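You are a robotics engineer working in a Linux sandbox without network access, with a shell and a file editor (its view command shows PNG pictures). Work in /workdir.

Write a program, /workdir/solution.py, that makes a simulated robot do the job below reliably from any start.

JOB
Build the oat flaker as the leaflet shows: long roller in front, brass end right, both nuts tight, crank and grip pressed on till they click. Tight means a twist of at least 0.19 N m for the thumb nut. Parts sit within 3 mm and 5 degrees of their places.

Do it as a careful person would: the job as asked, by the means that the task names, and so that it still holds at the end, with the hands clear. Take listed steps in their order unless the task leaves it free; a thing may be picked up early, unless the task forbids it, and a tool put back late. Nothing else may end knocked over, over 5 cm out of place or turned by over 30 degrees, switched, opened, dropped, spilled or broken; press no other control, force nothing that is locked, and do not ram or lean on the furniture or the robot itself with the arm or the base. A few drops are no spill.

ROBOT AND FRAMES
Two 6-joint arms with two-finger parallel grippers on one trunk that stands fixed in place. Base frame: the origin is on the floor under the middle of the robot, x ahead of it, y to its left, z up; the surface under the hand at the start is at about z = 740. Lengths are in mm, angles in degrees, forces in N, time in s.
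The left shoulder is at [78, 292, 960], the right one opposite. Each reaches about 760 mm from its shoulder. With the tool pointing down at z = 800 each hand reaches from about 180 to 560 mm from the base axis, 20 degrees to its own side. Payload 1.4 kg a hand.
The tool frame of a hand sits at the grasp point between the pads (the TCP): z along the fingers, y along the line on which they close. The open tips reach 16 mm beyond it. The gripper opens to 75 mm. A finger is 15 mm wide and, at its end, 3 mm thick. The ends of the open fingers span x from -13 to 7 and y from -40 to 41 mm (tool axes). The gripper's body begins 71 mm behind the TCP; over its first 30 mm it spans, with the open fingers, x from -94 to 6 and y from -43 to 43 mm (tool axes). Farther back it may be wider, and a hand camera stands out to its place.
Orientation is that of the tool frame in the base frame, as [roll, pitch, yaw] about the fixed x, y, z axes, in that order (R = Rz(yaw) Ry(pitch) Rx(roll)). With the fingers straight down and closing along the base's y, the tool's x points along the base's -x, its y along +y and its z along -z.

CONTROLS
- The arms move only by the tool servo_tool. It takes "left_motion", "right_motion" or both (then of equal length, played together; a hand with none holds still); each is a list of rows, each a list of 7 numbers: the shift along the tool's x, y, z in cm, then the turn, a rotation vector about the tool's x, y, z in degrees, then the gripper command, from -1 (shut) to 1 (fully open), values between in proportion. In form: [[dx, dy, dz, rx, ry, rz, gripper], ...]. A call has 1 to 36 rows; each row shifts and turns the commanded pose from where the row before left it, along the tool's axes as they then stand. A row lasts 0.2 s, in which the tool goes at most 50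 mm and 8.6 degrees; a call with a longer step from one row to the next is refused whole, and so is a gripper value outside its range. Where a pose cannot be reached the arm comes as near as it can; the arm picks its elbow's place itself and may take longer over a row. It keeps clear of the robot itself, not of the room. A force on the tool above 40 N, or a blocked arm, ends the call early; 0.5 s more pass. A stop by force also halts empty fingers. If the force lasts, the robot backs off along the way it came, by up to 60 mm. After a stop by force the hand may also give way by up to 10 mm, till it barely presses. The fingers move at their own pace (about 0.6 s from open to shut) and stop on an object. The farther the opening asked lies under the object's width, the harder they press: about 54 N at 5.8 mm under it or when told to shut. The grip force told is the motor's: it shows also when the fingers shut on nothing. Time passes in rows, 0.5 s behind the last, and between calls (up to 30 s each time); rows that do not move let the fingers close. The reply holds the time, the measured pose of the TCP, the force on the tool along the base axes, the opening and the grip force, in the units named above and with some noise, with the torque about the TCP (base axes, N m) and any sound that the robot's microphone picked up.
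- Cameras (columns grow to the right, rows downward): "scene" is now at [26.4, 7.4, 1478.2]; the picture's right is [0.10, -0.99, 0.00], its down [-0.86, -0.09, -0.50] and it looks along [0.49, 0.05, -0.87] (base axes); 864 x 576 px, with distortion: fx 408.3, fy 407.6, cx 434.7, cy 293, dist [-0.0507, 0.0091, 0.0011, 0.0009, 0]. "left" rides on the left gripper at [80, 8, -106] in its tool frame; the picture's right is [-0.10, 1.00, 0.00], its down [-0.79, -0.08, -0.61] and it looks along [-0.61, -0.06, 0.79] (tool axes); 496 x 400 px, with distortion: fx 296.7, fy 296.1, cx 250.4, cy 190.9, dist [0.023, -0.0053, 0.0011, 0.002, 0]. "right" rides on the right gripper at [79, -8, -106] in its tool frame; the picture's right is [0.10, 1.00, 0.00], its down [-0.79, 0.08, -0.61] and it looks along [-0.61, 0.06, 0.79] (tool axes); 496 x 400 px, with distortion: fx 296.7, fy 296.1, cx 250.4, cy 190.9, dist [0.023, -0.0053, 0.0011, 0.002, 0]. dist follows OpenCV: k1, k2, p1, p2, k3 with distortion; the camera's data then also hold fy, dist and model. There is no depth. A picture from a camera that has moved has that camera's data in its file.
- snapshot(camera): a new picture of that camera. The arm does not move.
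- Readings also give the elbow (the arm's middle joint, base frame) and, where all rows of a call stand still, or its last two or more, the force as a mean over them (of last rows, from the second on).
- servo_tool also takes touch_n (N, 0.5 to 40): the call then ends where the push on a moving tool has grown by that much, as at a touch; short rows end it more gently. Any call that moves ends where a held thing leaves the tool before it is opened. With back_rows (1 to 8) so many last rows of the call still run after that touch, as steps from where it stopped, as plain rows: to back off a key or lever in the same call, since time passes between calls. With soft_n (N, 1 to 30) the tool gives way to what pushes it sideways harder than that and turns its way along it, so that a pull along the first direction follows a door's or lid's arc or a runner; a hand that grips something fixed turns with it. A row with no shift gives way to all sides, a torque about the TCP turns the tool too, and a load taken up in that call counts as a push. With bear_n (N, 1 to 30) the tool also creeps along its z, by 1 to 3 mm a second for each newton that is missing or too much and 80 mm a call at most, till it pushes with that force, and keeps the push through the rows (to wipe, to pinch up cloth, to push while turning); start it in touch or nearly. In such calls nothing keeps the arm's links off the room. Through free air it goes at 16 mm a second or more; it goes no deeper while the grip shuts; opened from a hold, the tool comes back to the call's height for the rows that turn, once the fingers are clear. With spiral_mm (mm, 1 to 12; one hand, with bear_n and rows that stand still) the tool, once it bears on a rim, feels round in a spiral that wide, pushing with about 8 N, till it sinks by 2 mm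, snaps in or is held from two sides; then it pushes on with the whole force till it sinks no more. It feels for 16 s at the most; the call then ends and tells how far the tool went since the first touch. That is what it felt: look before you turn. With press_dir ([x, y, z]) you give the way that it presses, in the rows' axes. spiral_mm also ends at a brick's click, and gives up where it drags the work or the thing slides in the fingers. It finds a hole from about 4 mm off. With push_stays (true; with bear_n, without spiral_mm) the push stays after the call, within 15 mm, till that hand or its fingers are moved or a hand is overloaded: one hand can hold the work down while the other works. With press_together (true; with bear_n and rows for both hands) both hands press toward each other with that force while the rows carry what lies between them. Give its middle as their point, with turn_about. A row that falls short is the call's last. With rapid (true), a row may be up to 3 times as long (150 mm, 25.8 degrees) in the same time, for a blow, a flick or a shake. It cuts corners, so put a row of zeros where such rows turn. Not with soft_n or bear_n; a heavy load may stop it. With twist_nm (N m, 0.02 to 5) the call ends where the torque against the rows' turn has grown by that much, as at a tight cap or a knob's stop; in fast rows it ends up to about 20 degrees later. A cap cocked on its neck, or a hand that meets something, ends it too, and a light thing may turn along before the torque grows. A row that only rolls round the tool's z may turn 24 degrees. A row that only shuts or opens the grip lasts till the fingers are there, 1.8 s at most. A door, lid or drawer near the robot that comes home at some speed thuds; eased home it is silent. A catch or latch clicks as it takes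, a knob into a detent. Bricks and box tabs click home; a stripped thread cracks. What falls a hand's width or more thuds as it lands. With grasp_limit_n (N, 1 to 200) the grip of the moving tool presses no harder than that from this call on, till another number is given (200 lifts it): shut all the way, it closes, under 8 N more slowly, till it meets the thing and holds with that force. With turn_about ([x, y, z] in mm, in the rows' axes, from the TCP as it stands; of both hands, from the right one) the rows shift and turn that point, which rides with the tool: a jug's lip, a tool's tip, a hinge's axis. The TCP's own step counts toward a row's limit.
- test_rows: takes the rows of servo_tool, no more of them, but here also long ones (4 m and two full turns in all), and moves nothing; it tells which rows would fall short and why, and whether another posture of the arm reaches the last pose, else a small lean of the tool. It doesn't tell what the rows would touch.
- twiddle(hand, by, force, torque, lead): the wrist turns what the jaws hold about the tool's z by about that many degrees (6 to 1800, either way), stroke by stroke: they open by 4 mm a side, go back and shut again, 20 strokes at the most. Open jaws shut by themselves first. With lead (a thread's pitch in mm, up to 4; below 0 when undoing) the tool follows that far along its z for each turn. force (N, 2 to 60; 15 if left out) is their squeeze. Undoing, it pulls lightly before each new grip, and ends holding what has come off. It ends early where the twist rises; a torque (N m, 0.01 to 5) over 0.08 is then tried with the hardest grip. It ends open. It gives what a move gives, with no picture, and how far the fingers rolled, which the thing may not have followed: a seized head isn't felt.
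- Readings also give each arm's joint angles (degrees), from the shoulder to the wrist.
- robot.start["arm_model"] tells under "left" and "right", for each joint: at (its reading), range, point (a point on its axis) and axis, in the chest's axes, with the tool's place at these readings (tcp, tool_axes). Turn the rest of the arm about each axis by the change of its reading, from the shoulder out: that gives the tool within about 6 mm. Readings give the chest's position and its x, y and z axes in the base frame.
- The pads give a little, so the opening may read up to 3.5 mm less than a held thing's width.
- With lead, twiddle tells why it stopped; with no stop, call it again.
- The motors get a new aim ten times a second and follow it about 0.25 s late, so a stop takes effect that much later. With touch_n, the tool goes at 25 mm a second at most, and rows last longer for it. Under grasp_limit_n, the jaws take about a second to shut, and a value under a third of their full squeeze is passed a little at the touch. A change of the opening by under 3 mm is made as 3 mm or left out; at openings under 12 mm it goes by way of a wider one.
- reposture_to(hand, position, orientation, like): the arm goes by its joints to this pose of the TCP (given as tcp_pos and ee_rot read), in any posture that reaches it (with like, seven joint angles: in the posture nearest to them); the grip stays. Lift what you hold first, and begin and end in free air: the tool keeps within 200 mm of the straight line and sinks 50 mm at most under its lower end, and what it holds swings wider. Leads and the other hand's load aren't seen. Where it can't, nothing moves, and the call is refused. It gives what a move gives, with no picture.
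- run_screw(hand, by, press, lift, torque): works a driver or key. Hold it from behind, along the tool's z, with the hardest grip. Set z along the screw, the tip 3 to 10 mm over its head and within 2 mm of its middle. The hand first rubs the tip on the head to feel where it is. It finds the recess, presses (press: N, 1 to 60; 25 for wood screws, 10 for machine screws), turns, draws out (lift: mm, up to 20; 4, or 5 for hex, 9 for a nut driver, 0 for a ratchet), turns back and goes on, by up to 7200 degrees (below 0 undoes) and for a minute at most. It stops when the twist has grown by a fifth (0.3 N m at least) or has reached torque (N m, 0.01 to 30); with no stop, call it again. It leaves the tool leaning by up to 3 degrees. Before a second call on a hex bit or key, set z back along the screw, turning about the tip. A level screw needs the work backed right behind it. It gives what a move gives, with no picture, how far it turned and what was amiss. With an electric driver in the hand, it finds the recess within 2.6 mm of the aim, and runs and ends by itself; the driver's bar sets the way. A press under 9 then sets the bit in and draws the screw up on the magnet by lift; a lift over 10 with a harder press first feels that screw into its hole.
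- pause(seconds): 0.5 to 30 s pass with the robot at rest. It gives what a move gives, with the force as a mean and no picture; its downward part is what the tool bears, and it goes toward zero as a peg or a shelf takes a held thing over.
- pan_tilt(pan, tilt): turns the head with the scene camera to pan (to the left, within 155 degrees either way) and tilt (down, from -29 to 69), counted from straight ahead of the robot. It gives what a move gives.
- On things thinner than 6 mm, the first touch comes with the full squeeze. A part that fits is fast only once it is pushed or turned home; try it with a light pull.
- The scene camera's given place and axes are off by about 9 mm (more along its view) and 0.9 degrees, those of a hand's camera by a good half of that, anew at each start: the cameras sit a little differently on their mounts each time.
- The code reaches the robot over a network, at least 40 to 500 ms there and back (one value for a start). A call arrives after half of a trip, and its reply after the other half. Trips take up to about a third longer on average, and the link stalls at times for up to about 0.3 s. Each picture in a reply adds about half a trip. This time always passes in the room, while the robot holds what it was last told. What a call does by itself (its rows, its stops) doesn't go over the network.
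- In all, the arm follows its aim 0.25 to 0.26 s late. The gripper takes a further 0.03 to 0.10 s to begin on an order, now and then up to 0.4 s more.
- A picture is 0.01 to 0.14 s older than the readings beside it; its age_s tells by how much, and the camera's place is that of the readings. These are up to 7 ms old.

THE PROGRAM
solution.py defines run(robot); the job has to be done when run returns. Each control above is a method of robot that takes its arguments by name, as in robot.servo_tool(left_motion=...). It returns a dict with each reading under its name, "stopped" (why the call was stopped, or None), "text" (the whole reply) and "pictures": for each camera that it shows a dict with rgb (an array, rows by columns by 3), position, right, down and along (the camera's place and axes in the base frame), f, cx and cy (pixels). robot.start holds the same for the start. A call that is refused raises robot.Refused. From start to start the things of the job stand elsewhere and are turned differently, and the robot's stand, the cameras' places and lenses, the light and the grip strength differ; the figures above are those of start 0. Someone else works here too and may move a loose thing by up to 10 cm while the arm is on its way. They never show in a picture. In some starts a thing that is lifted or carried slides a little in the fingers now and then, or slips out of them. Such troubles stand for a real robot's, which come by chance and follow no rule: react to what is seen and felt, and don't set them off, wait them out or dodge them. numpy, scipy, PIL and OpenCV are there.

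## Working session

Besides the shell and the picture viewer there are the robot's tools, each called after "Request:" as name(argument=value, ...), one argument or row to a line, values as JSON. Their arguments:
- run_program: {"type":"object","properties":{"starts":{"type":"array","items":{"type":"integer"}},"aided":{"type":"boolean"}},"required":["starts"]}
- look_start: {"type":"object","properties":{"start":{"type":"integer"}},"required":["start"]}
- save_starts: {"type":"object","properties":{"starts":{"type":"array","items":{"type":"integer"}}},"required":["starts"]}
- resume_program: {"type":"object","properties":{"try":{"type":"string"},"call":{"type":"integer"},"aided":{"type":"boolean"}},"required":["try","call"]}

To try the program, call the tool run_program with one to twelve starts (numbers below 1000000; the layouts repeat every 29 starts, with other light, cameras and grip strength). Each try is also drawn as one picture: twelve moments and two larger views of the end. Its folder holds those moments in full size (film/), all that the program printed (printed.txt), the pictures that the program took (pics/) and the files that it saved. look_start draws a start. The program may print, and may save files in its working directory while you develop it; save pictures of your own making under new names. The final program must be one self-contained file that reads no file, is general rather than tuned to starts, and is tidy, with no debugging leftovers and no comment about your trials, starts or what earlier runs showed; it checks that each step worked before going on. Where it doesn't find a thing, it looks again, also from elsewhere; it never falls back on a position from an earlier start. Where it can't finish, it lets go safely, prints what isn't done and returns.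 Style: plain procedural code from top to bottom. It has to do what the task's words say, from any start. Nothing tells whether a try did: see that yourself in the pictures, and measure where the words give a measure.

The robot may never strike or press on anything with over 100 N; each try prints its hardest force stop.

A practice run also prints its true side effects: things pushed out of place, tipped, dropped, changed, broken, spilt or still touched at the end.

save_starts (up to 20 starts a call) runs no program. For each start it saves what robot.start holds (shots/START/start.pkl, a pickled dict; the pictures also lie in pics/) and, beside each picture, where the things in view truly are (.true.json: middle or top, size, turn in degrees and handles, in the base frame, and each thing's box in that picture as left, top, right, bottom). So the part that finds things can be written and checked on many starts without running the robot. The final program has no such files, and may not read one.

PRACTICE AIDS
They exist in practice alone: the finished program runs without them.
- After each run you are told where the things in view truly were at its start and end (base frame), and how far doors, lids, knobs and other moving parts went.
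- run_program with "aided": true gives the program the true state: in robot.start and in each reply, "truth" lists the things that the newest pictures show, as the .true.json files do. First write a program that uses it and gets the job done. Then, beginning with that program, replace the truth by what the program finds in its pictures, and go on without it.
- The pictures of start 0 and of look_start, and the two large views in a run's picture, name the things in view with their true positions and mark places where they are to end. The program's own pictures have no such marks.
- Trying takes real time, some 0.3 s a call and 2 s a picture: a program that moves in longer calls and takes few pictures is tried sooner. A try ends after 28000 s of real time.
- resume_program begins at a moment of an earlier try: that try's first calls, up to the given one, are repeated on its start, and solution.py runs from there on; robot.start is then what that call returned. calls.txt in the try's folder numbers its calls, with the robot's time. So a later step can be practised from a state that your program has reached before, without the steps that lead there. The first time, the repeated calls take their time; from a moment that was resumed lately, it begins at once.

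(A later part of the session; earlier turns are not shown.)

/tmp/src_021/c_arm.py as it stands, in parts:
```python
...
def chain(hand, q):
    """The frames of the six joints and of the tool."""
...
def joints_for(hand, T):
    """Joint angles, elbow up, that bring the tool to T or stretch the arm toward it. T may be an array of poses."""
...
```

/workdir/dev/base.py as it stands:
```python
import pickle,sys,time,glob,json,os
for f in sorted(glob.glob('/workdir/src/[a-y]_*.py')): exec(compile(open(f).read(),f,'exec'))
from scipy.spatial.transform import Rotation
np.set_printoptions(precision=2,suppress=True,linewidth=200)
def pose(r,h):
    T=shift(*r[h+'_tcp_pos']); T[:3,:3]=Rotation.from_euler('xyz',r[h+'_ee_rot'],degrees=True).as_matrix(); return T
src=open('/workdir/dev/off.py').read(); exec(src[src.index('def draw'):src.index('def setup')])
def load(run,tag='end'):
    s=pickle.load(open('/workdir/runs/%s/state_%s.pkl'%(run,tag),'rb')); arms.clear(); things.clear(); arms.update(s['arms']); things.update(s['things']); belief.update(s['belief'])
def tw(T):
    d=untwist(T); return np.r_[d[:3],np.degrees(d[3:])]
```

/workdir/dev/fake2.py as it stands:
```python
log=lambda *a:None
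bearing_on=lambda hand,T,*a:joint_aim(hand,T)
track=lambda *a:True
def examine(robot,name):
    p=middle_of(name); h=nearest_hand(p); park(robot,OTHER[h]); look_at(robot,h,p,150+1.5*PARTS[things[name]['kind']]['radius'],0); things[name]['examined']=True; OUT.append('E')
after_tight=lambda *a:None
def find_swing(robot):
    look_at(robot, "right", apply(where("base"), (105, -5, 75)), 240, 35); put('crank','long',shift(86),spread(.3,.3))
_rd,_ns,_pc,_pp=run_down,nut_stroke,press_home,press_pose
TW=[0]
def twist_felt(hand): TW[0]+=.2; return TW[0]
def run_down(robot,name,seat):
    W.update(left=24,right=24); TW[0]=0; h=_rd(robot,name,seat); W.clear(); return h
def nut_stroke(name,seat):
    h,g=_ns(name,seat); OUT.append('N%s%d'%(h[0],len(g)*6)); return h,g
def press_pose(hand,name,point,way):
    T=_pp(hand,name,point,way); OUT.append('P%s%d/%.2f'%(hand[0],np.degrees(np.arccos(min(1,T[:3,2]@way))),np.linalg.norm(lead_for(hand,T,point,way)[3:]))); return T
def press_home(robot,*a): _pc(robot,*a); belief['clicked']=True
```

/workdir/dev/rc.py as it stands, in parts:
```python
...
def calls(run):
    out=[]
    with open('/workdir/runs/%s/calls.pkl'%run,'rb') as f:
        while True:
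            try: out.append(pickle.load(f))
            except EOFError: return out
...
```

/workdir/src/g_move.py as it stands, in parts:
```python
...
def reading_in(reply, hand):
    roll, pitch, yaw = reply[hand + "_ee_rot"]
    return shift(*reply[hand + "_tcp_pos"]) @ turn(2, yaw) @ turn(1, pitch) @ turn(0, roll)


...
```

View /tmp/m1.png

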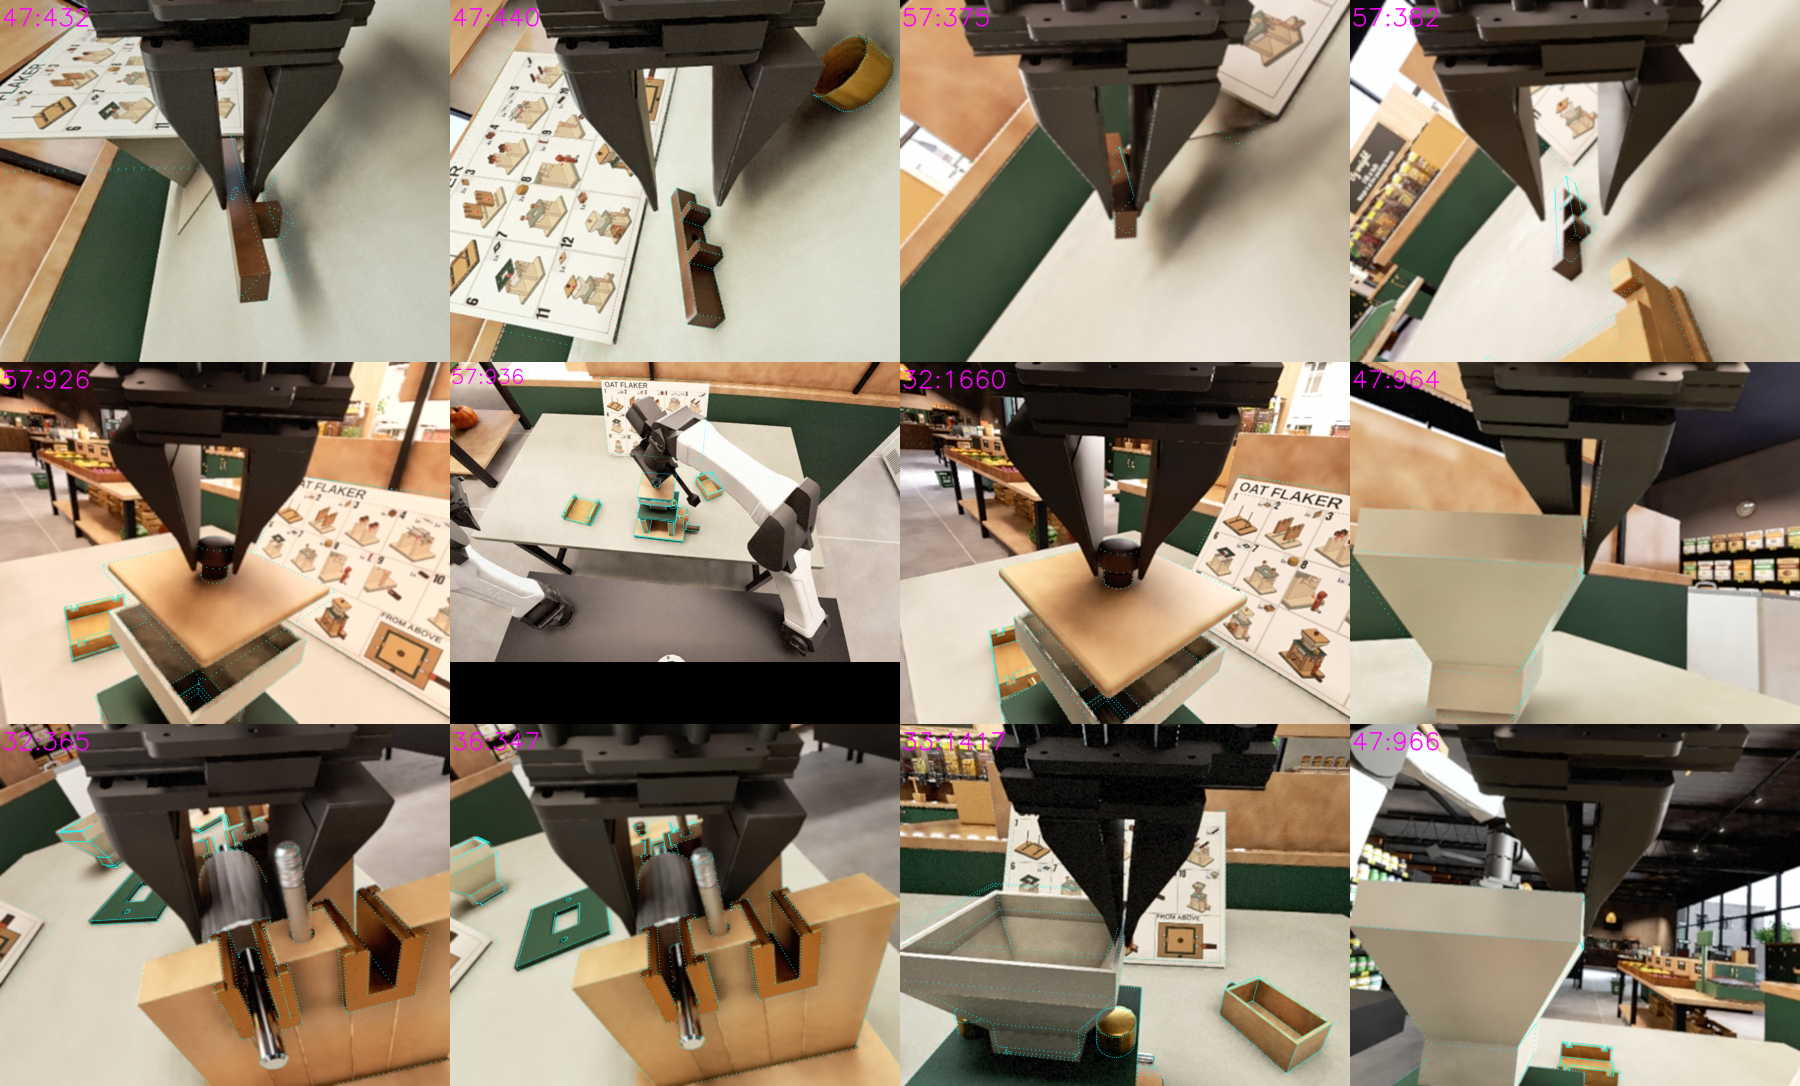

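```bash
cd /workdir; export OMP_NUM_THREADS=1 OPENBLAS_NUM_THREADS=1; cat dev/rc.py; cat > /tmp/a.py <<'E'
exec(open('/workdir/dev/base.py').read())
import re
def records(f):
    out=[]
    with open(f,'rb') as h:
        while True:
            try: out.append(pickle.load(h))
            except Exception: return out
D=[]
for s in (34,46,47,57,60,37):
    run='/workdir/runs/022_start%d/'%s
    C={c[0]:c for c in records(run+'calls.pkl')}
    ev=[]
    for l in open(run+'log.txt'):
        m=re.match(r'\s*(\d+)\s+\d+\s+(travel|set_opening|lead|slide_on|let_go) ?(left|right)?',l)
        if m: ev.append((int(m[1]),m[2],m[3]))
    for (c,k,h),(c2,k2,_) in zip(ev,ev[1:]):
        if k!='travel' or c not in C: continue
        def tr(c): return joints_for(h,C[c][4][h])-joints_for(h,reading_in(C[c][3],h))
        t0=tr(c); f0=np.array(C[c][3][h+'_ft_force'])
        for j in range(c+1,c2):
            if j in C and C[j][1]=='servo_tool' and h+'_motion' in C[j][2] and len(C[j][2][h+'_motion'])>=11 and np.abs(np.array(C[j][2][h+'_motion'][-2])[:6]).max()<1e-6:
                T=reading_in(C[j][3],h); q=joints_for(h,T)
                D.append((s,j,*(tr(j)-t0),np.linalg.norm(chain(h,q+tr(j)-t0)[-1][:3,3]-chain(h,q)[-1][:3,3]),np.linalg.norm(np.array(C[j][3][h+'_ft_force'])-f0)))
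D=np.array(D); print(len(D)); 
for p in (50,90,99,100): print(p,np.percentile(np.abs(D[:,2:]),p,axis=0))
print(D[np.argsort(-D[:,8])[:14]])
E
python3 /tmp/a.py
```

```text
import pickle,glob,re,collections,sys
def calls(run):
    out=[]
    with open('/workdir/runs/%s/calls.pkl'%run,'rb') as f:
        while True:
            try: out.append(pickle.load(f))
            except EOFError: return out
if __name__=='__main__':
    C=calls('021_start14')
    for c in C:
        if c[0] in (1070,1071): print(c[0],list(c[3].keys())); print(c[3]['text'])
    cnt=collections.Counter(); keys=collections.Counter()
    for r in glob.glob('/workdir/runs/021*'):
        for c in calls(r.split('/')[-1]):
            keys.update(c[3].keys())
            for l in c[3]['text'].split('\n'): cnt[re.sub(r'-?[0-9.]+','#',l)[:110]]+=1
    for k,v in cnt.most_common(): print(v,k)
    print(keys)
4
50 [0.08 0.26 0.59 0.27 0.23 0.12 1.9  2.7 ]
90 [0.21 0.4  0.71 0.75 0.4  0.37 2.5  3.11]
99 [0.26 0.43 0.75 0.91 0.45 0.43 2.7  3.22]
100 [0.26 0.43 0.76 0.93 0.46 0.44 2.72 3.23]
[[ 46.   143.     0.06  -0.19  -0.6    0.93  -0.2   -0.06   2.72   2.56]
 [ 46.   144.     0.26   0.09  -0.19   0.21  -0.1   -0.44   1.98   2.44]
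 [ 47.   958.    -0.05  -0.43   0.76  -0.14  -0.27  -0.     1.83   2.84]
 [ 47.   960.    -0.1   -0.33   0.58  -0.34  -0.46  -0.19   0.47   3.23]]
```

```bash
cd /workdir; export OMP_NUM_THREADS=1 OPENBLAS_NUM_THREADS=1; sed -i 's/<1e-6/<3e-3/' /tmp/a.py; python3 /tmp/a.py
```

```text
1034
50 [0.13 0.4  0.27 0.3  0.17 0.19 3.05 2.5 ]
90 [0.3  0.74 0.74 0.74 0.41 0.44 5.22 6.41]
99 [ 0.49  1.04  1.33  1.36  0.64  0.73  7.29 11.61]
100 [ 0.63  1.35  2.11  2.9   0.99  1.96 10.99 16.09]
[[  37.    934.      0.02   -0.4    -1.21    0.57    0.11    0.02   10.99    2.98]
 [  37.   1141.     -0.04   -0.97    0.29   -0.38    0.12   -0.09    9.26    1.59]
 [  37.   1393.      0.33   -0.6    -0.01   -0.92   -0.99    0.01    8.81    2.7 ]
 [  46.    935.     -0.13   -0.62   -0.24    0.28   -0.09   -0.13    7.93    2.77]
 [  34.    436.      0.23   -1.35    1.21   -0.69    0.11   -0.05    7.8     0.79]
 [  34.    410.      0.5    -1.33    1.04    0.01   -0.01    0.36    7.68    2.07]
 [  46.    937.     -0.08   -0.59   -0.22    0.33    0.09   -0.3     7.57    4.55]
 [  34.    435.      0.33   -0.97    0.52   -0.2     0.12   -0.1     7.54    5.14]
 [  47.    112.     -0.23   -0.56   -0.29   -0.07    0.     -0.18    7.5     9.28]
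 [  37.   1391.      0.28   -0.6    -0.12   -0.47   -0.6     0.33    7.34    2.58]
 [  34.    409.      0.63   -1.02    0.69    0.17    0.17    0.4     7.31    1.75]
 [  57.     79.     -0.17   -0.79    0.13    0.13    0.26    0.33    7.25    2.72]
 [  46.    301.     -0.05   -0.43   -0.64    0.27    0.27    0.3     7.13    5.08]
 [  34.    155.     -0.36   -0.55   -0.71    1.18    0.31    0.07    7.07    1.31]]
```

```bash
cd /workdir; awk '$1>=104 && $1<=122' runs/022_start36/log.txt | cut -c1-170 | grep -v confirm; echo; awk '$1>=352 && $1<=368' runs/022_start33/log.txt | cut -c1-170| grep -v confirm; echo;  awk '$1>=255 && $1<=282' runs/022_start33/log.txt | cut -c1-250| grep -v confirm
```

```text
 104   305    travel left [528. 228. 885.] 34.0 ->   
 104   305    is_in_place left cheek 1
 105   305     track cheek 1 True m0.65/q0.66/L863/s5 m0.66/q0.67/L865/s3 moved [-0.5 -0.1 -0.   0.2  0.3  0.2]
 105   305    is_in_place  -> True  
 107   314    is_in_place left cheek 1
 108   314     track cheek 1 True m0.76/q0.78/L814/s5 m0.78/q0.78/L821/s2 moved [-0.6 -0.2  0.3  0.1  0.1  0.1]
 108   314    is_in_place  -> True  
 111   324   set_opening left 0 ->   
 113   326   track cheek 1 True m0.43/q0.46/L1029/s7 m0.51/q0.53/L1051/s5 moved [ 0.6  1.3 -2.4  4.3 -0.4  0.2]
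 113   326 fetch  -> (cheek 1,[left g591 open34 cost0.4 way[-22.  -1.  39.]])  
 113   326 insert <cheek 1>
 114   332  travel left [407.  69. 983.] ->   
 115   332  track cheek 1 True m0.56/q0.58/L1056/s6 m0.57/q0.58/L1047/s0 moved [-0.3 -1.6 -0.  -1.   0.3 -0.1]
 115   332  track base True m0.55/q0.56/L587/s4 m0.56/q0.57/L587/s2 moved [ 0.  -0.9  0.3  0.   0.2  0. ]
 115   332  inspect <cheek 1> -> True off [ -2.9  -5.5 159.1] rot [-1.9  0.6 -0.2] F [-1.  2. -2.] 
 116   337  slide_in <cheek 1>
 116   337   line_up <cheek 1> 140
 118   342 MISHAP the left hand met something
 118   342 recover 
 118   342  put_away left
 118   342   set_down cheek 1 [left g591 open34 cost0.2 way[-19. -11.  39.]]
 119   349    travel left [464. 520. 837.] ->   
 120   349    track cheek 1 True m0.50/q0.52/L1049/s3 m0.51/q0.53/L1073/s6 moved [ 0.2  1.3 -0.1  0.8 -0.1  0. ]

 352   962    lead <long> 17..-2 ->  off [0.6 1.2 1.8] rot [ 0.2 -0.5  0. ] F [-0.  0. -2.] 
 353   964    lead <long> 1..-2 ->  off [0.5 1.6 0.4] rot [ 0.1 -0.   0.1] F [-1. -2. -2.] 
 355   966    track long True m0.41/q0.75/L365/s0 m0.39/q0.74/L337/s1 moved [-0.   0.   0.   0.1 -0.2  0. ]
 355   966    track base True m0.65/q0.68/L1173/s10 m0.67/q0.67/L1170/s1 moved [-1.5  0.9  0.2  0.   0.   0.4]
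 355   966    inspect <long> -> True off [1.8 0.6 0.3] rot [-0.2  0.1  0.1] F [ 0. -1. -3.] 
 355   966   slide_on  -> True off [1.8 0.6 0.3] rot [-0.2  0.1  0.1] F [ 0. -1. -3.] 
 355   966  slide_in  ->  off [1.8 0.6 0.3] rot [-0.2  0.1  0.1] F [ 0. -1. -3.] 
 355   966 insert  ->  off [1.8 0.6 0.3] rot [-0.2  0.1  0.1] F [ 0. -1. -3.] (2s)
 355   966 let_go <long>
 356   969  set_opening left 52 ->   
 357   971 check_seated left long [  0. -19. 100.] [0. 0. 1.]
 358   971  track base True m0.57/q0.62/L1110/s17 m0.62/q0.62/L1105/s2 moved [ 1.7 -1.8 -0.1 -0.1 -0.  -0.1]
 358   971  find_among long base ([  0. -19. 100.],[  0. -19. 103.],[  0. -19. 106.],[  0. -19. 112.]) 1..0 -> True  
 358   971 ==== DONE 8 98s
 358   971 recover 
 359   974 refresh 
 360   981  travel left [ 220.  520. 1010.] None ->   
 361   981  hunt 
 361   981 ==== STEP 9 keeper
 361   981 fetch keeper [411.  50. 846.] [-0.  0. 53.]
 361   981  common_grasp {..} {..} ->   
 361   981  common_grasp {..} {..} -> ([left g708 open34 cost1.5 way[-22.  23.  32.]],[left g708 open34 cost1.6 way[-32.   2.  32.]])  
 361   981  take keeper 1 [left g708 open34 cost1.5 way[-22.  23.  32.]] [ 0.  0. 25.]
 361   981   reach_for keeper 1 [left g708 open34 cost1.5 way[-22.  23.  32.]] [ 0. 44. 32.]
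 362   987    travel left [632. 414. 803.] 34.0 ->   
 362   987    is_in_place left keeper 1
 363   987     track keeper 1 True m0.76/q0.78/L403/s6 m0.78/q0.78/L403/s1 moved [-2.7  0.1 -0.1 -0.1  0.2 -0.1]
 363   987    is_in_place  -> True  
 365   993 MISHAP the left hand met something
 365   993 recover 
 366   995 refresh 
 367  1000  travel left [ 220.  520. 1010.] None ->   
 368  1000  hunt 
 368  1000 ==== STEP 9 keeper
 368  1000 fetch keeper [411.  50. 846.] [-0.  0. 53.]
 368  1000  common_grasp {..} {..} ->   
 368  1000  common_grasp {..} {..} -> ([left g708 open34 cost1.4 way[-22.  23.  32.]],[left g708 open34 cost1.6 way[-32.   2.  32.]])  
 368  1000  take keeper 1 [left g708 open34 cost1.4 way[-22.  23.  32.]] [ 0.  0. 25.]
 368  1000   reach_for keeper 1 [left g708 open34 cost1.4 way[-22.  23.  32.]] [ 0. 44. 32.]

 255   705     travel right [645. -84. 810.] 49.0 ->   
 255   705     is_in_place right bearing 2
 256   705      track bearing 2 True m0.59/q0.60/L754/s5 m0.60/q0.61/L752/s2 moved [-0.7 -0.8 -0.1  0.3  0.1  1. ]
 256   705     is_in_place  -> True  
 258   712     is_in_place right bearing 2
 259   712      track bearing 2 True m0.56/q0.58/L742/s4 m0.59/q0.59/L739/s0 moved [-0.1  1.1  0.  -0.1 -0.  -0. ]
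 259   712     is_in_place  -> True  
 261   719    set_opening right 0 ->   
 264   722    track bearing 2 True m0.52/q0.58/L561/s19 m0.55/q0.60/L593/s16 moved [  5.   -5.6  -0.8  -2.2  -6.9 -22.6]
 264   722   set_down bearing 2 [right g1547 open49 cost2.1 way[ -0. -32.  32.]]
 265   731    travel right [564. -96. 791.] ->   
 266   731    track bearing 2 True m0.57/q0.57/L538/s2 m0.56/q0.57/L562/s1 moved [ 0.1 -0.1  0.   0.2  0.   0.5]
 270   745    set_opening right 49.0 ->   
 271   747    CALL servo_tool {} | right hand out of reach, approached as far as the arm can: row 5 (row 5: joint 4 at its end (1 is at the shoulder); short by 7.0 mm and 1.0 degrees) right joints allow a turn about the tool's z of: [0.0, -10.0]
 271   747 MISHAP a pose was out of reach
 271   747 recover 
 272   748  CALL servo_tool {} | right hand out of reach, approached as far as the arm can: row 2 (row 2: joint 4 at its end (1 is at the shoulder); short by 6.0 mm and 1.0 degrees) right joints allow a turn about the tool's z of: [0.0, -10.0]
 272   748 recover 
 272   748 refresh 
 273   754  travel right [ 220. -520. 1010.] None ->   
 274   754  hunt 
 274   754 ==== STEP 6 bearing
 274   754 fetch bearing [388. -39. 829.] [-0. -0. 52.]
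 274   754  common_grasp {..} {..} -> ([right g231 open41 cost0.3 way[-19. -11.  39.]],[right g231 open41 cost0.7 way[-22.   1.  39.]])  
 274   754  take bearing 2 [right g231 open41 cost0.3 way[-19. -11.  39.]] [ 0.  0. 25.]
 274   754   reach_for bearing 2 [right g231 open41 cost0.3 way[-19. -11.  39.]] [ 0.  5. 20.]
 275   761    travel right [ 509. -111.  799.] 41.2 ->   
 275   761    is_in_place right bearing 2
 276   761     track bearing 2 True m0.48/q0.48/L662/s1 m0.48/q0.49/L662/s1 moved [1.7 1.2 0.  0.  0.1 0.6]
 276   761    is_in_place  -> True  
 278   769    is_in_place right bearing 2
 279   769     track bearing 2 False m0.38/q0.38/L623/s1 m0.44/q0.45/L601/s2 moved [ 0.  0. -0. -0.  0. -0.]
 279   769     search bearing 2 [531. -97. 755.] 130 -> q0.64 c0.82 m0.64  
 279   769    is_in_place  -> False  (2s)
 279   769 MISHAP the bearing 2 was not where it had been seen
 279   769 recover 
 280   774 refresh 
 281   779  travel right [ 220. -520. 1010.] None ->   
 282   779  hunt 
 282   779 ==== STEP 6 bearing
 282   779 fetch bearing [388. -39. 829.] [-0. -0. 52.]
 282   779  examine bearing 2
 282   779   look_at right [ 531. -100.  755.] 183.7 60.0
```

```bash
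cd /workdir; export OMP_NUM_THREADS=1 OPENBLAS_NUM_THREADS=1; python3 dev/mo.py 3 560 36:108 36:113 36:115 36:120 33:363 33:370; cp /tmp/m.png /tmp/m1.png; cat > /tmp/c.py <<'E'
exec(open('/workdir/dev/base.py').read())
def records(f):
    out=[]
    with open(f,'rb') as h:
        while True:
            try: out.append(pickle.load(h))
            except Exception: return out
run,h,a,b=sys.argv[1],sys.argv[2],int(sys.argv[3]),int(sys.argv[4])
for c in records('/workdir/runs/%s/calls.pkl'%run):
    if a<=c[0]<=b:
        T=reading_in(c[3],h); print(c[0],len(c[2].get(h+'_motion',[])),T[:3,3],'aim-read',(c[4][h]-T)[:3,3],joints_for(h,c[4][h])-joints_for(h,T),'F',c[3][h+'_ft_force'],c[3][h+'_grip_width'],'q',joints_for(h,T).round())
E
python3 /tmp/c.py 022_start36 left 112 119; python3 /tmp/c.py 022_start33 left 360 372
```

```text
112 5 [581.3 215.7 826.6] aim-read [ 1.69 -0.22  1.94] [ 0.01 -0.54  0.81 -1.22  0.05  0.13] F [-1.4, 0.7, 0.4] 17.6 q [-10.  47.  62.  43.  -6. -12.]
114 23 [413.4  60.1 983. ] aim-read [ 3.19 -1.3  -1.45] [ 0.07 -0.34  1.03 -1.78 -0.09  0.07] F [-1.1, 2.5, -1.9] 17.6 q [-37.  25.  60.  77. -15. -38.]
116 13 [418.4  58.  976. ] aim-read [ 0.65 -1.33 -9.57] [-0.07  0.53  1.35 -1.59  0.01 -0.23] F [-6.0, 4.7, -1.6] 17.6 q [-37.  23.  65.  70. -16. -38.]
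117 12 [417.8  57.4 975.5] aim-read [ -1.26  -0.73 -21.35] [ 0.12  1.64  2.06 -1.86  0.73 -0.22] F [-0.3, -0.5, 7.9] 17.6 q [-37.  22.  66.  70. -17. -38.]
118 3 [417.   56.3 976.2] aim-read [  1.42  -0.21 -10.26] [ 0.12  0.66  1.3  -1.54  0.02 -0.2 ] F [-3.7, 3.9, 0.3] 17.6 q [-37.  22.  66.  70. -17. -38.]
119 29 [478.9 504.5 828.5] aim-read [2.95 2.84 6.32] [ 0.26 -0.26 -0.97  0.6   0.38  0.33] F [-1.0, -0.4, -0.7] 17.6 q [26. 36. 80. 38. -2. -4.]
360 30 [ 219.2  518.1 1013.2] aim-read [-0.37  1.23 -3.02] [ 0.58  0.11  0.56 -0.65  0.61  0.11] F [-3.0, -3.8, -4.1] 52.2 q [53.  8. 74. 97.  1. 12.]
362 16 [630.  417.5 812.9] aim-read [-0.88 -1.09 -5.96] [ 0.09  0.62  0.24 -0.37  0.69  0.46] F [8.2, 3.8, -0.1] 34.2 q [20. 67. 32. 59. 42. 58.]
364 14 [633.7 401.8 783.2] aim-read [2.09 1.52 3.19] [ 0.15 -0.28  0.1  -0.58  0.27 -0.26] F [-1.4, -1.0, -0.4] 34.2 q [19. 71. 31. 57. 43. 58.]
365 3 [632.6 401.6 780.4] aim-read [-0.16 -0.97 -3.14] [ 0.03  0.55 -0.28  0.01  0.47  0.26] F [9.3, 3.3, -0.7] 34.2 q [19. 71. 31. 56. 43. 58.]
366 7 [626.  411.6 794.4] aim-read [1.53 3.04 6.28] [ 0.31 -0.53 -0.15  0.01  0.31  0.07] F [5.8, 3.0, -1.3] 34.2 q [20. 68. 33. 58. 43. 59.]
367 16 [ 220.1  519.5 1012. ] aim-read [-1.07 -1.01 -2.52] [-0.05 -0.22  0.87 -0.48 -0.31 -0.57] F [-0.3, -0.8, -0.7] 34.2 q [53.  9. 74. 96.  2. 13.]
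369 16 [626.5 419.8 813.1] aim-read [ 1.23 -4.44 -6.31] [-0.43  0.64  0.2  -0.82  0.06 -0.26] F [-11.4, -4.4, 0.3] 34.2 q [20. 66. 33. 59. 43. 59.]
371 15 [638.3 401.3 791.7] aim-read [-1.16 -2.05 -5.35] [-0.13  0.1   1.04 -1.04  0.05 -0.37] F [-2.0, -0.7, 0.0] 34.2 q [18. 69. 32. 55. 42. 56.]
372 11 [636.8 403.6 792.6] aim-read [-1.62 -1.76 -5.3 ] [-0.15 -0.23  1.63 -1.38 -0.17 -0.31] F [0.1, -0.7, -0.6] 34.2 q [19. 69. 32. 55. 42. 56.]
```

View /tmp/m1.png

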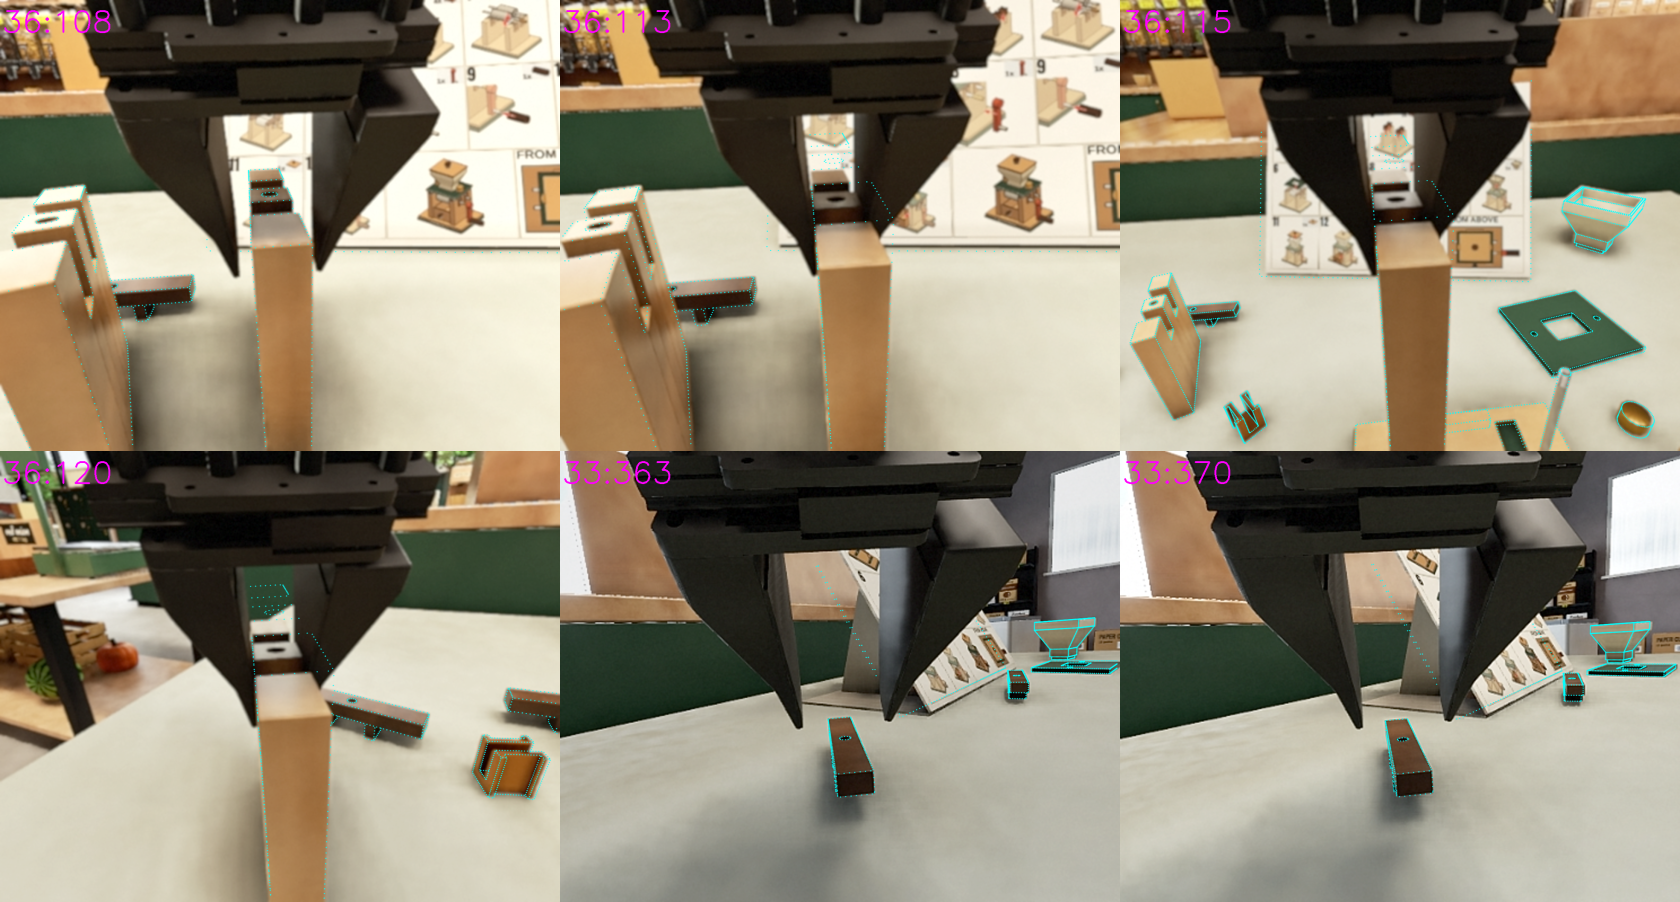

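```bash
cd /workdir; export OMP_NUM_THREADS=1 OPENBLAS_NUM_THREADS=1; python3 - <<'E'
import pickle
s=pickle.load(open('shots/0/start.pkl','rb'))
m=s['arm_model']['right']; print(type(m)); print(m if not isinstance(m,dict) else {k:(v if k!='joints' else [(j['at'],j['range']) for j in v]) for k,v in m.items()})
E
python3 /tmp/c.py 022_start33 right 268 273; python3 - <<'E'
import pickle
exec(open('/workdir/dev/rc.py').read().split("if __name__")[0])
for c in calls('022_start33'):
    if c[0] in (270,271,272): print(c[3]['right_joint angles'])
E
```

```text
<class 'dict'>
{'at': [32.83, 18.78, 0.0, 86.76, 74.31, 89.7, 32.69], 'range': [[-148.0, 173.0], [-88.0, 118.0], [0.0, 0.0], [2.0, 175.0], [-88.0, 88.0], [2.0, 178.0], [-118.0, 118.0]], 'point': [[60.0, -300.0, -40.9], [76.8, -289.1, 0.0], [76.8, -289.1, 0.0], [148.2, -243.0, 249.9], [360.1, -106.4, 242.1], [393.4, -84.9, 168.2], [360.2, -106.1, 132.8]], 'axis': [[0.0, 0.0, 1.0], [-0.5422, 0.8403, 0.0], [0.0, 0.0, 0.0], [-0.5422, 0.8403, 0.0], [-0.5422, 0.8403, 0.0], [-0.8403, -0.5421, -0.0026], [-0.0007, 0.0058, -1.0]], 'slides': [False, False, False, False, False, False, False], 'tcp': [316.1, -105.4, 1.8], 'tool_axes': [[-1.0, -0.0025, 0.0007], [-0.0025, 1.0, 0.0058], [-0.0007, 0.0058, -1.0]]}
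268 14 [ 526.7 -101.9  773.8] aim-read [-7.64 -2.95 -7.76] [-0.15  2.45 -2.81  3.05  0.09 -0.34] F [-3.1, 0.6, -0.5] 21.0 q [  11.   84.    8.  102.  -52. -105.]
269 15 [ 530.8 -100.8  768. ] aim-read [ -9.24  -3.53 -13.22] [-0.13  2.27 -1.29  1.95  0.27 -0.41] F [-2.4, 0.0, 1.5] 21.0 q [  11.   86.    4.  102.  -52. -105.]
270 3 [ 532.7 -100.9  764.2] aim-read [-11.14  -3.43  -9.42] [-0.08  2.77 -3.09  3.8   0.25 -0.34] F [0.2, -0.6, 0.6] 49.0 q [  11.   86.    6.  101.  -52. -105.]
271 7 [ 524.5 -119.6  784.5] aim-read [ -3.1  -15.94   7.52] [ -1.61   5.26 -12.04  10.68   0.95  -3.08] F [3.4, 0.8, -0.5] 49.0 q [   9.   79.   15.  101.  -52. -108.]
272 5 [ 520.1 -125.   781.9] aim-read [  1.32 -10.53  10.06] [ -1.12   5.63 -13.57  10.26   0.69  -2.51] F [4.1, 0.1, -0.3] 49.0 q [   8.   79.   16.  102.  -52. -108.]
273 23 [ 219.  -520.8 1012.1] aim-read [-1.06  1.42 -1.8 ] [ 0.22 -0.42  0.92 -0.48  0.53  0.7 ] F [0.7, -1.4, 1.8] 49.0 q [-53.   9.  74.  96.  -1. -11.]
[10.9, 86.5, 0.0, 18.5, 87.5, 37.6, -105.3]
[9.0, 79.5, 0.0, 28.6, 87.8, 37.7, -107.7]
[8.4, 79.0, 0.0, 30.3, 88.1, 37.9, -108.4]
```

```bash
cd /workdir; cat dev/ed.py; ls -la /tmp/*.py | tail -30; grep -l MARK /tmp/*.py; cat dev/fake.py | head -120
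```

```text
def sub(f,a,b,n=1):
    f='/workdir/'+f; s=open(f).read(); assert a in s,(f,a); open(f,'w').write(s.replace(a,b,n))
def between(f,a,b,new):
    f='/workdir/'+f; s=open(f).read(); i=s.index(a); j=s.index(b,i) if b else len(s); open(f,'w').write(s[:i]+new+s[j:])
-rw-r--r-- 1 agent agent  709 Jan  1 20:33 /tmp/d1.py
-rw-r--r-- 1 agent agent  509 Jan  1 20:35 /tmp/d2.py
-rw-r--r-- 1 agent agent  434 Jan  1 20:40 /tmp/d3.py
-rw-r--r-- 1 agent agent  537 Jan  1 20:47 /tmp/d4.py
-rw-r--r-- 1 agent agent  528 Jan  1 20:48 /tmp/e.py
-rw-r--r-- 1 agent agent 3202 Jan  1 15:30 /tmp/e1.py
-rw-r--r-- 1 agent agent 3980 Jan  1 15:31 /tmp/e2.py
-rw-r--r-- 1 agent agent 3257 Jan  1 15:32 /tmp/e3.py
-rw-r--r-- 1 agent agent  570 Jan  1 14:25 /tmp/far.py
-rw-r--r-- 1 agent agent 2259 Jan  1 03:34 /tmp/g.py
-rw-r--r-- 1 agent agent 1056 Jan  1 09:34 /tmp/k.py
-rw-r--r-- 1 agent agent  799 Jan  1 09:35 /tmp/k2.py
-rw-r--r-- 1 agent agent  874 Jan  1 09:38 /tmp/k3.py
-rw-r--r-- 1 agent agent 1319 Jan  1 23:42 /tmp/mo.py
-rw-r--r-- 1 agent agent  689 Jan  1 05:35 /tmp/mt.py
-rw-r--r-- 1 agent agent  711 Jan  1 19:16 /tmp/rc.py
-rw-r--r-- 1 agent agent  475 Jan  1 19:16 /tmp/rc2.py
-rw-r--r-- 1 agent agent  990 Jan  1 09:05 /tmp/s.py
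-rw-r--r-- 1 agent agent  919 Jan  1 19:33 /tmp/t.py
-rw-r--r-- 1 agent agent  688 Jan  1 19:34 /tmp/t1.py
-rw-r--r-- 1 agent agent  358 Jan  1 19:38 /tmp/t2.py
-rw-r--r-- 1 agent agent  784 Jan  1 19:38 /tmp/t3.py
-rw-r--r-- 1 agent agent 1117 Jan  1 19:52 /tmp/t4.py
-rw-r--r-- 1 agent agent  944 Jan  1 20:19 /tmp/t5.py
-rw-r--r-- 1 agent agent 1376 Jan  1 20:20 /tmp/t6.py
-rw-r--r-- 1 agent agent  474 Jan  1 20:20 /tmp/t7.py
-rw-r--r-- 1 agent agent  757 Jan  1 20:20 /tmp/t8.py
-rw-r--r-- 1 agent agent  681 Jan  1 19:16 /tmp/tr.py
-rw-r--r-- 1 agent agent  525 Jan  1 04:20 /tmp/v.py
-rw-r--r-- 1 agent agent  201 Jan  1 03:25 /tmp/w.py
/tmp/b.py
# offline dry run of the planning: kinematic robot, no pictures.  fake.py layouts...
exec(open('/workdir/dev/base.py').read())
import traceback
sys.path.insert(0,'/workdir/dev'); from lay import layout
KIND={'flaker base':'base','flaker cheek':'cheek','bearing keeper':'keeper','bronze bearing':'bearing','short roller':'short','long roller':'long','flaker deck':'deck','flaker hopper':'hopper','flaker hopper lid':'lid','flake box':'box','thumb nut':'nut'}
OUT=[]
def setup(s):
    arms.clear(); things.clear(); belief.update(cov=np.zeros((0,0)),white={},phantoms=[],reserved=[],clicked=False)
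    f='/workdir/dev/states/%d.pkl'%s
    for h in HANDS:
        arms[h]=dict(error=ARM_USUAL.copy(),block=new_block(ARM_SPREAD),reading=PARKED[h],aim=PARKED[h],opening=75.,width=75.,holds=None,span=0.,exit=None,trail=np.zeros(6),force=np.zeros(3),torque=np.zeros(3)); note_reading(h,PARKED[h])
    add_thing('scene',None)
    for kind,count in STOCK.items():
        for k in range(count): add_thing(kind if count==1 else '%s %d'%(kind,k+1),kind)
    def place(kind,T):
        n=[n for n in missing() if things[n]['kind']==kind]
        if n: lay(n[0],T,.5,.5); things[n[0]]['found']=True
    if os.path.exists(f):
        for n,t in pickle.load(open(f,'rb'))['things'].items():
            if t['found']: place(t['kind'],t['local'])
    else:
        for x in layout(s):
            k=KIND.get(x['name'])
            if k:
                T=turn(2,x['yaw']+(90 if k in('long','short') else 0))@PARTS[k]['rests'][0]; c=apply(T,PARTS[k]['mid']); place(k,shift(x['centre'][0]-c[0],x['centre'][1]-c[1],TABLE)@T)
        m=(middle_of('short')+apply(where('long'),(0,0,0)))/2; place('rack',shift(m[0],m[1],TABLE)@turn(2,heading(where('short')[:3,0])))
        b=where('base')[:3,3]; place('leaflet',shift(b[0]+180,b[1],TABLE)@turn(2,-90))
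        rng=np.random.default_rng(s)
        for n in missing():
            k=things[n]['kind']
            if k:
                for _ in range(999):
                    T=shift(rng.uniform(320,480),rng.uniform(-350,100),TABLE)@turn(2,rng.uniform(0,360))@PARTS[k]['rests'][rng.integers(PARTS[k]['usual']) if k=='grip' else 0]
                    if all(clearance(PARTS[k],T,o,U,30)>=30 for o,U in known_shapes(n)): place(k,T); break
    note_bench()
def play(robot,paths,**kw):
    for h,p in paths.items():
        T=p[-1].copy(); u,_,v=np.linalg.svd(T[:3,:3]); T[:3,:3]=u@v; arms[h]['aim']=T; note_reading(h,T); arms[h]['width']=max(arms[h]['opening'],arms[h]['span'],5.7)
    return dict(text='',stopped=None)
look=lambda *a:None
track_loose=track_held=inspect=is_in_place=lambda *a:True
confirm=lambda *a:None
def refresh(robot):
    for h in HANDS: park(robot,h)
def find_among(view,name,host,poses,sd):
    put(name,host,poses[0],spread(.3,.3)); return True
settle=lambda robot,hand,goal,*a,**k: glide(robot,hand,goal)
def insert(robot,fit):
    travel(robot,fit['hand'],tool_over(fit,fit['gates'][0]+22)); glide(robot,fit['hand'],tool_over(fit,5 if things[fit['name']]['kind']=='nut' else 0)); T=where(fit['hand'])
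    OUT.append('%s%d'%(fit['hand'][0],np.degrees(np.arccos(min(1,-T[2,2]))))); belief['clicked']=False
_take,_aside,_slide,_so=take,move_aside,plan_slide,set_opening
W={}
def take(robot,name,hold,out,*a):
    if a: OUT.append('H')
    W[hold['hand']]=grasps_of(PARTS[things[name]['kind']])['width'][hold['g']]; _take(robot,name,hold,out,*a); W.clear()
def set_opening(robot,hand,o,*a):
    _so(robot,hand,o,*a)
    if o==0 and hand in W: arms[hand]['width']=W[hand]
_sd=set_down
def set_down(robot,name,hold): OUT.append('~'+name[:4]+'%d'%grasps_of(PARTS[things[name]['kind']])['fault'][hold['g']]); _sd(robot,name,hold)
def plan_slide(path,*a):
    g,c=_slide(path,*a); OUT.append('S%d/%d(%s)'%(c,len(path),','.join("%d@%d"%(x["height"],np.degrees(np.arccos(-x["axes"][2,2]))) for x in g))); return g,c
if os.path.exists('/workdir/dev/fake2.py'): exec(open('/workdir/dev/fake2.py').read())
def keep(f): pickle.dump(dict(arms=arms,things=things,belief=belief),open(f,'wb'))
def back(s,k):
    S=pickle.load(open('/tmp/fk/%d_%d.pkl'%(s,k),'rb')); arms.clear(); things.clear(); arms.update(S['arms']); things.update(S['things']); belief.update(S['belief'])
os.makedirs('/tmp/fk',exist_ok=True)
if __name__=='__main__':
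  for s in map(int,sys.argv[1:]):
    setup(s); OUT.clear(); t0=time.time(); worst=0; first=int(os.environ.get('F',0))
    if first:
        if not os.path.exists('/tmp/fk/%d_%d.pkl'%(s,first)): continue
        back(s,first)
    for k,(label,step,*d) in list(enumerate(STEPS))[first:int(os.environ.get('N',99))]:
        t1=time.time(); keep('/tmp/fk/%d_%d.pkl'%(s,k))
        try: refresh(None); step(None,*d); worst=max(worst,time.time()-t1)
        except Mishap as e: OUT.append('\n   FAIL %d %s: %s'%(k,label,e)); keep('/tmp/fk/%d_99.pkl'%s); break
    print(s,'%.0fs/%.0f'%(time.time()-t0,worst),' '.join(OUT),flush=True)
```

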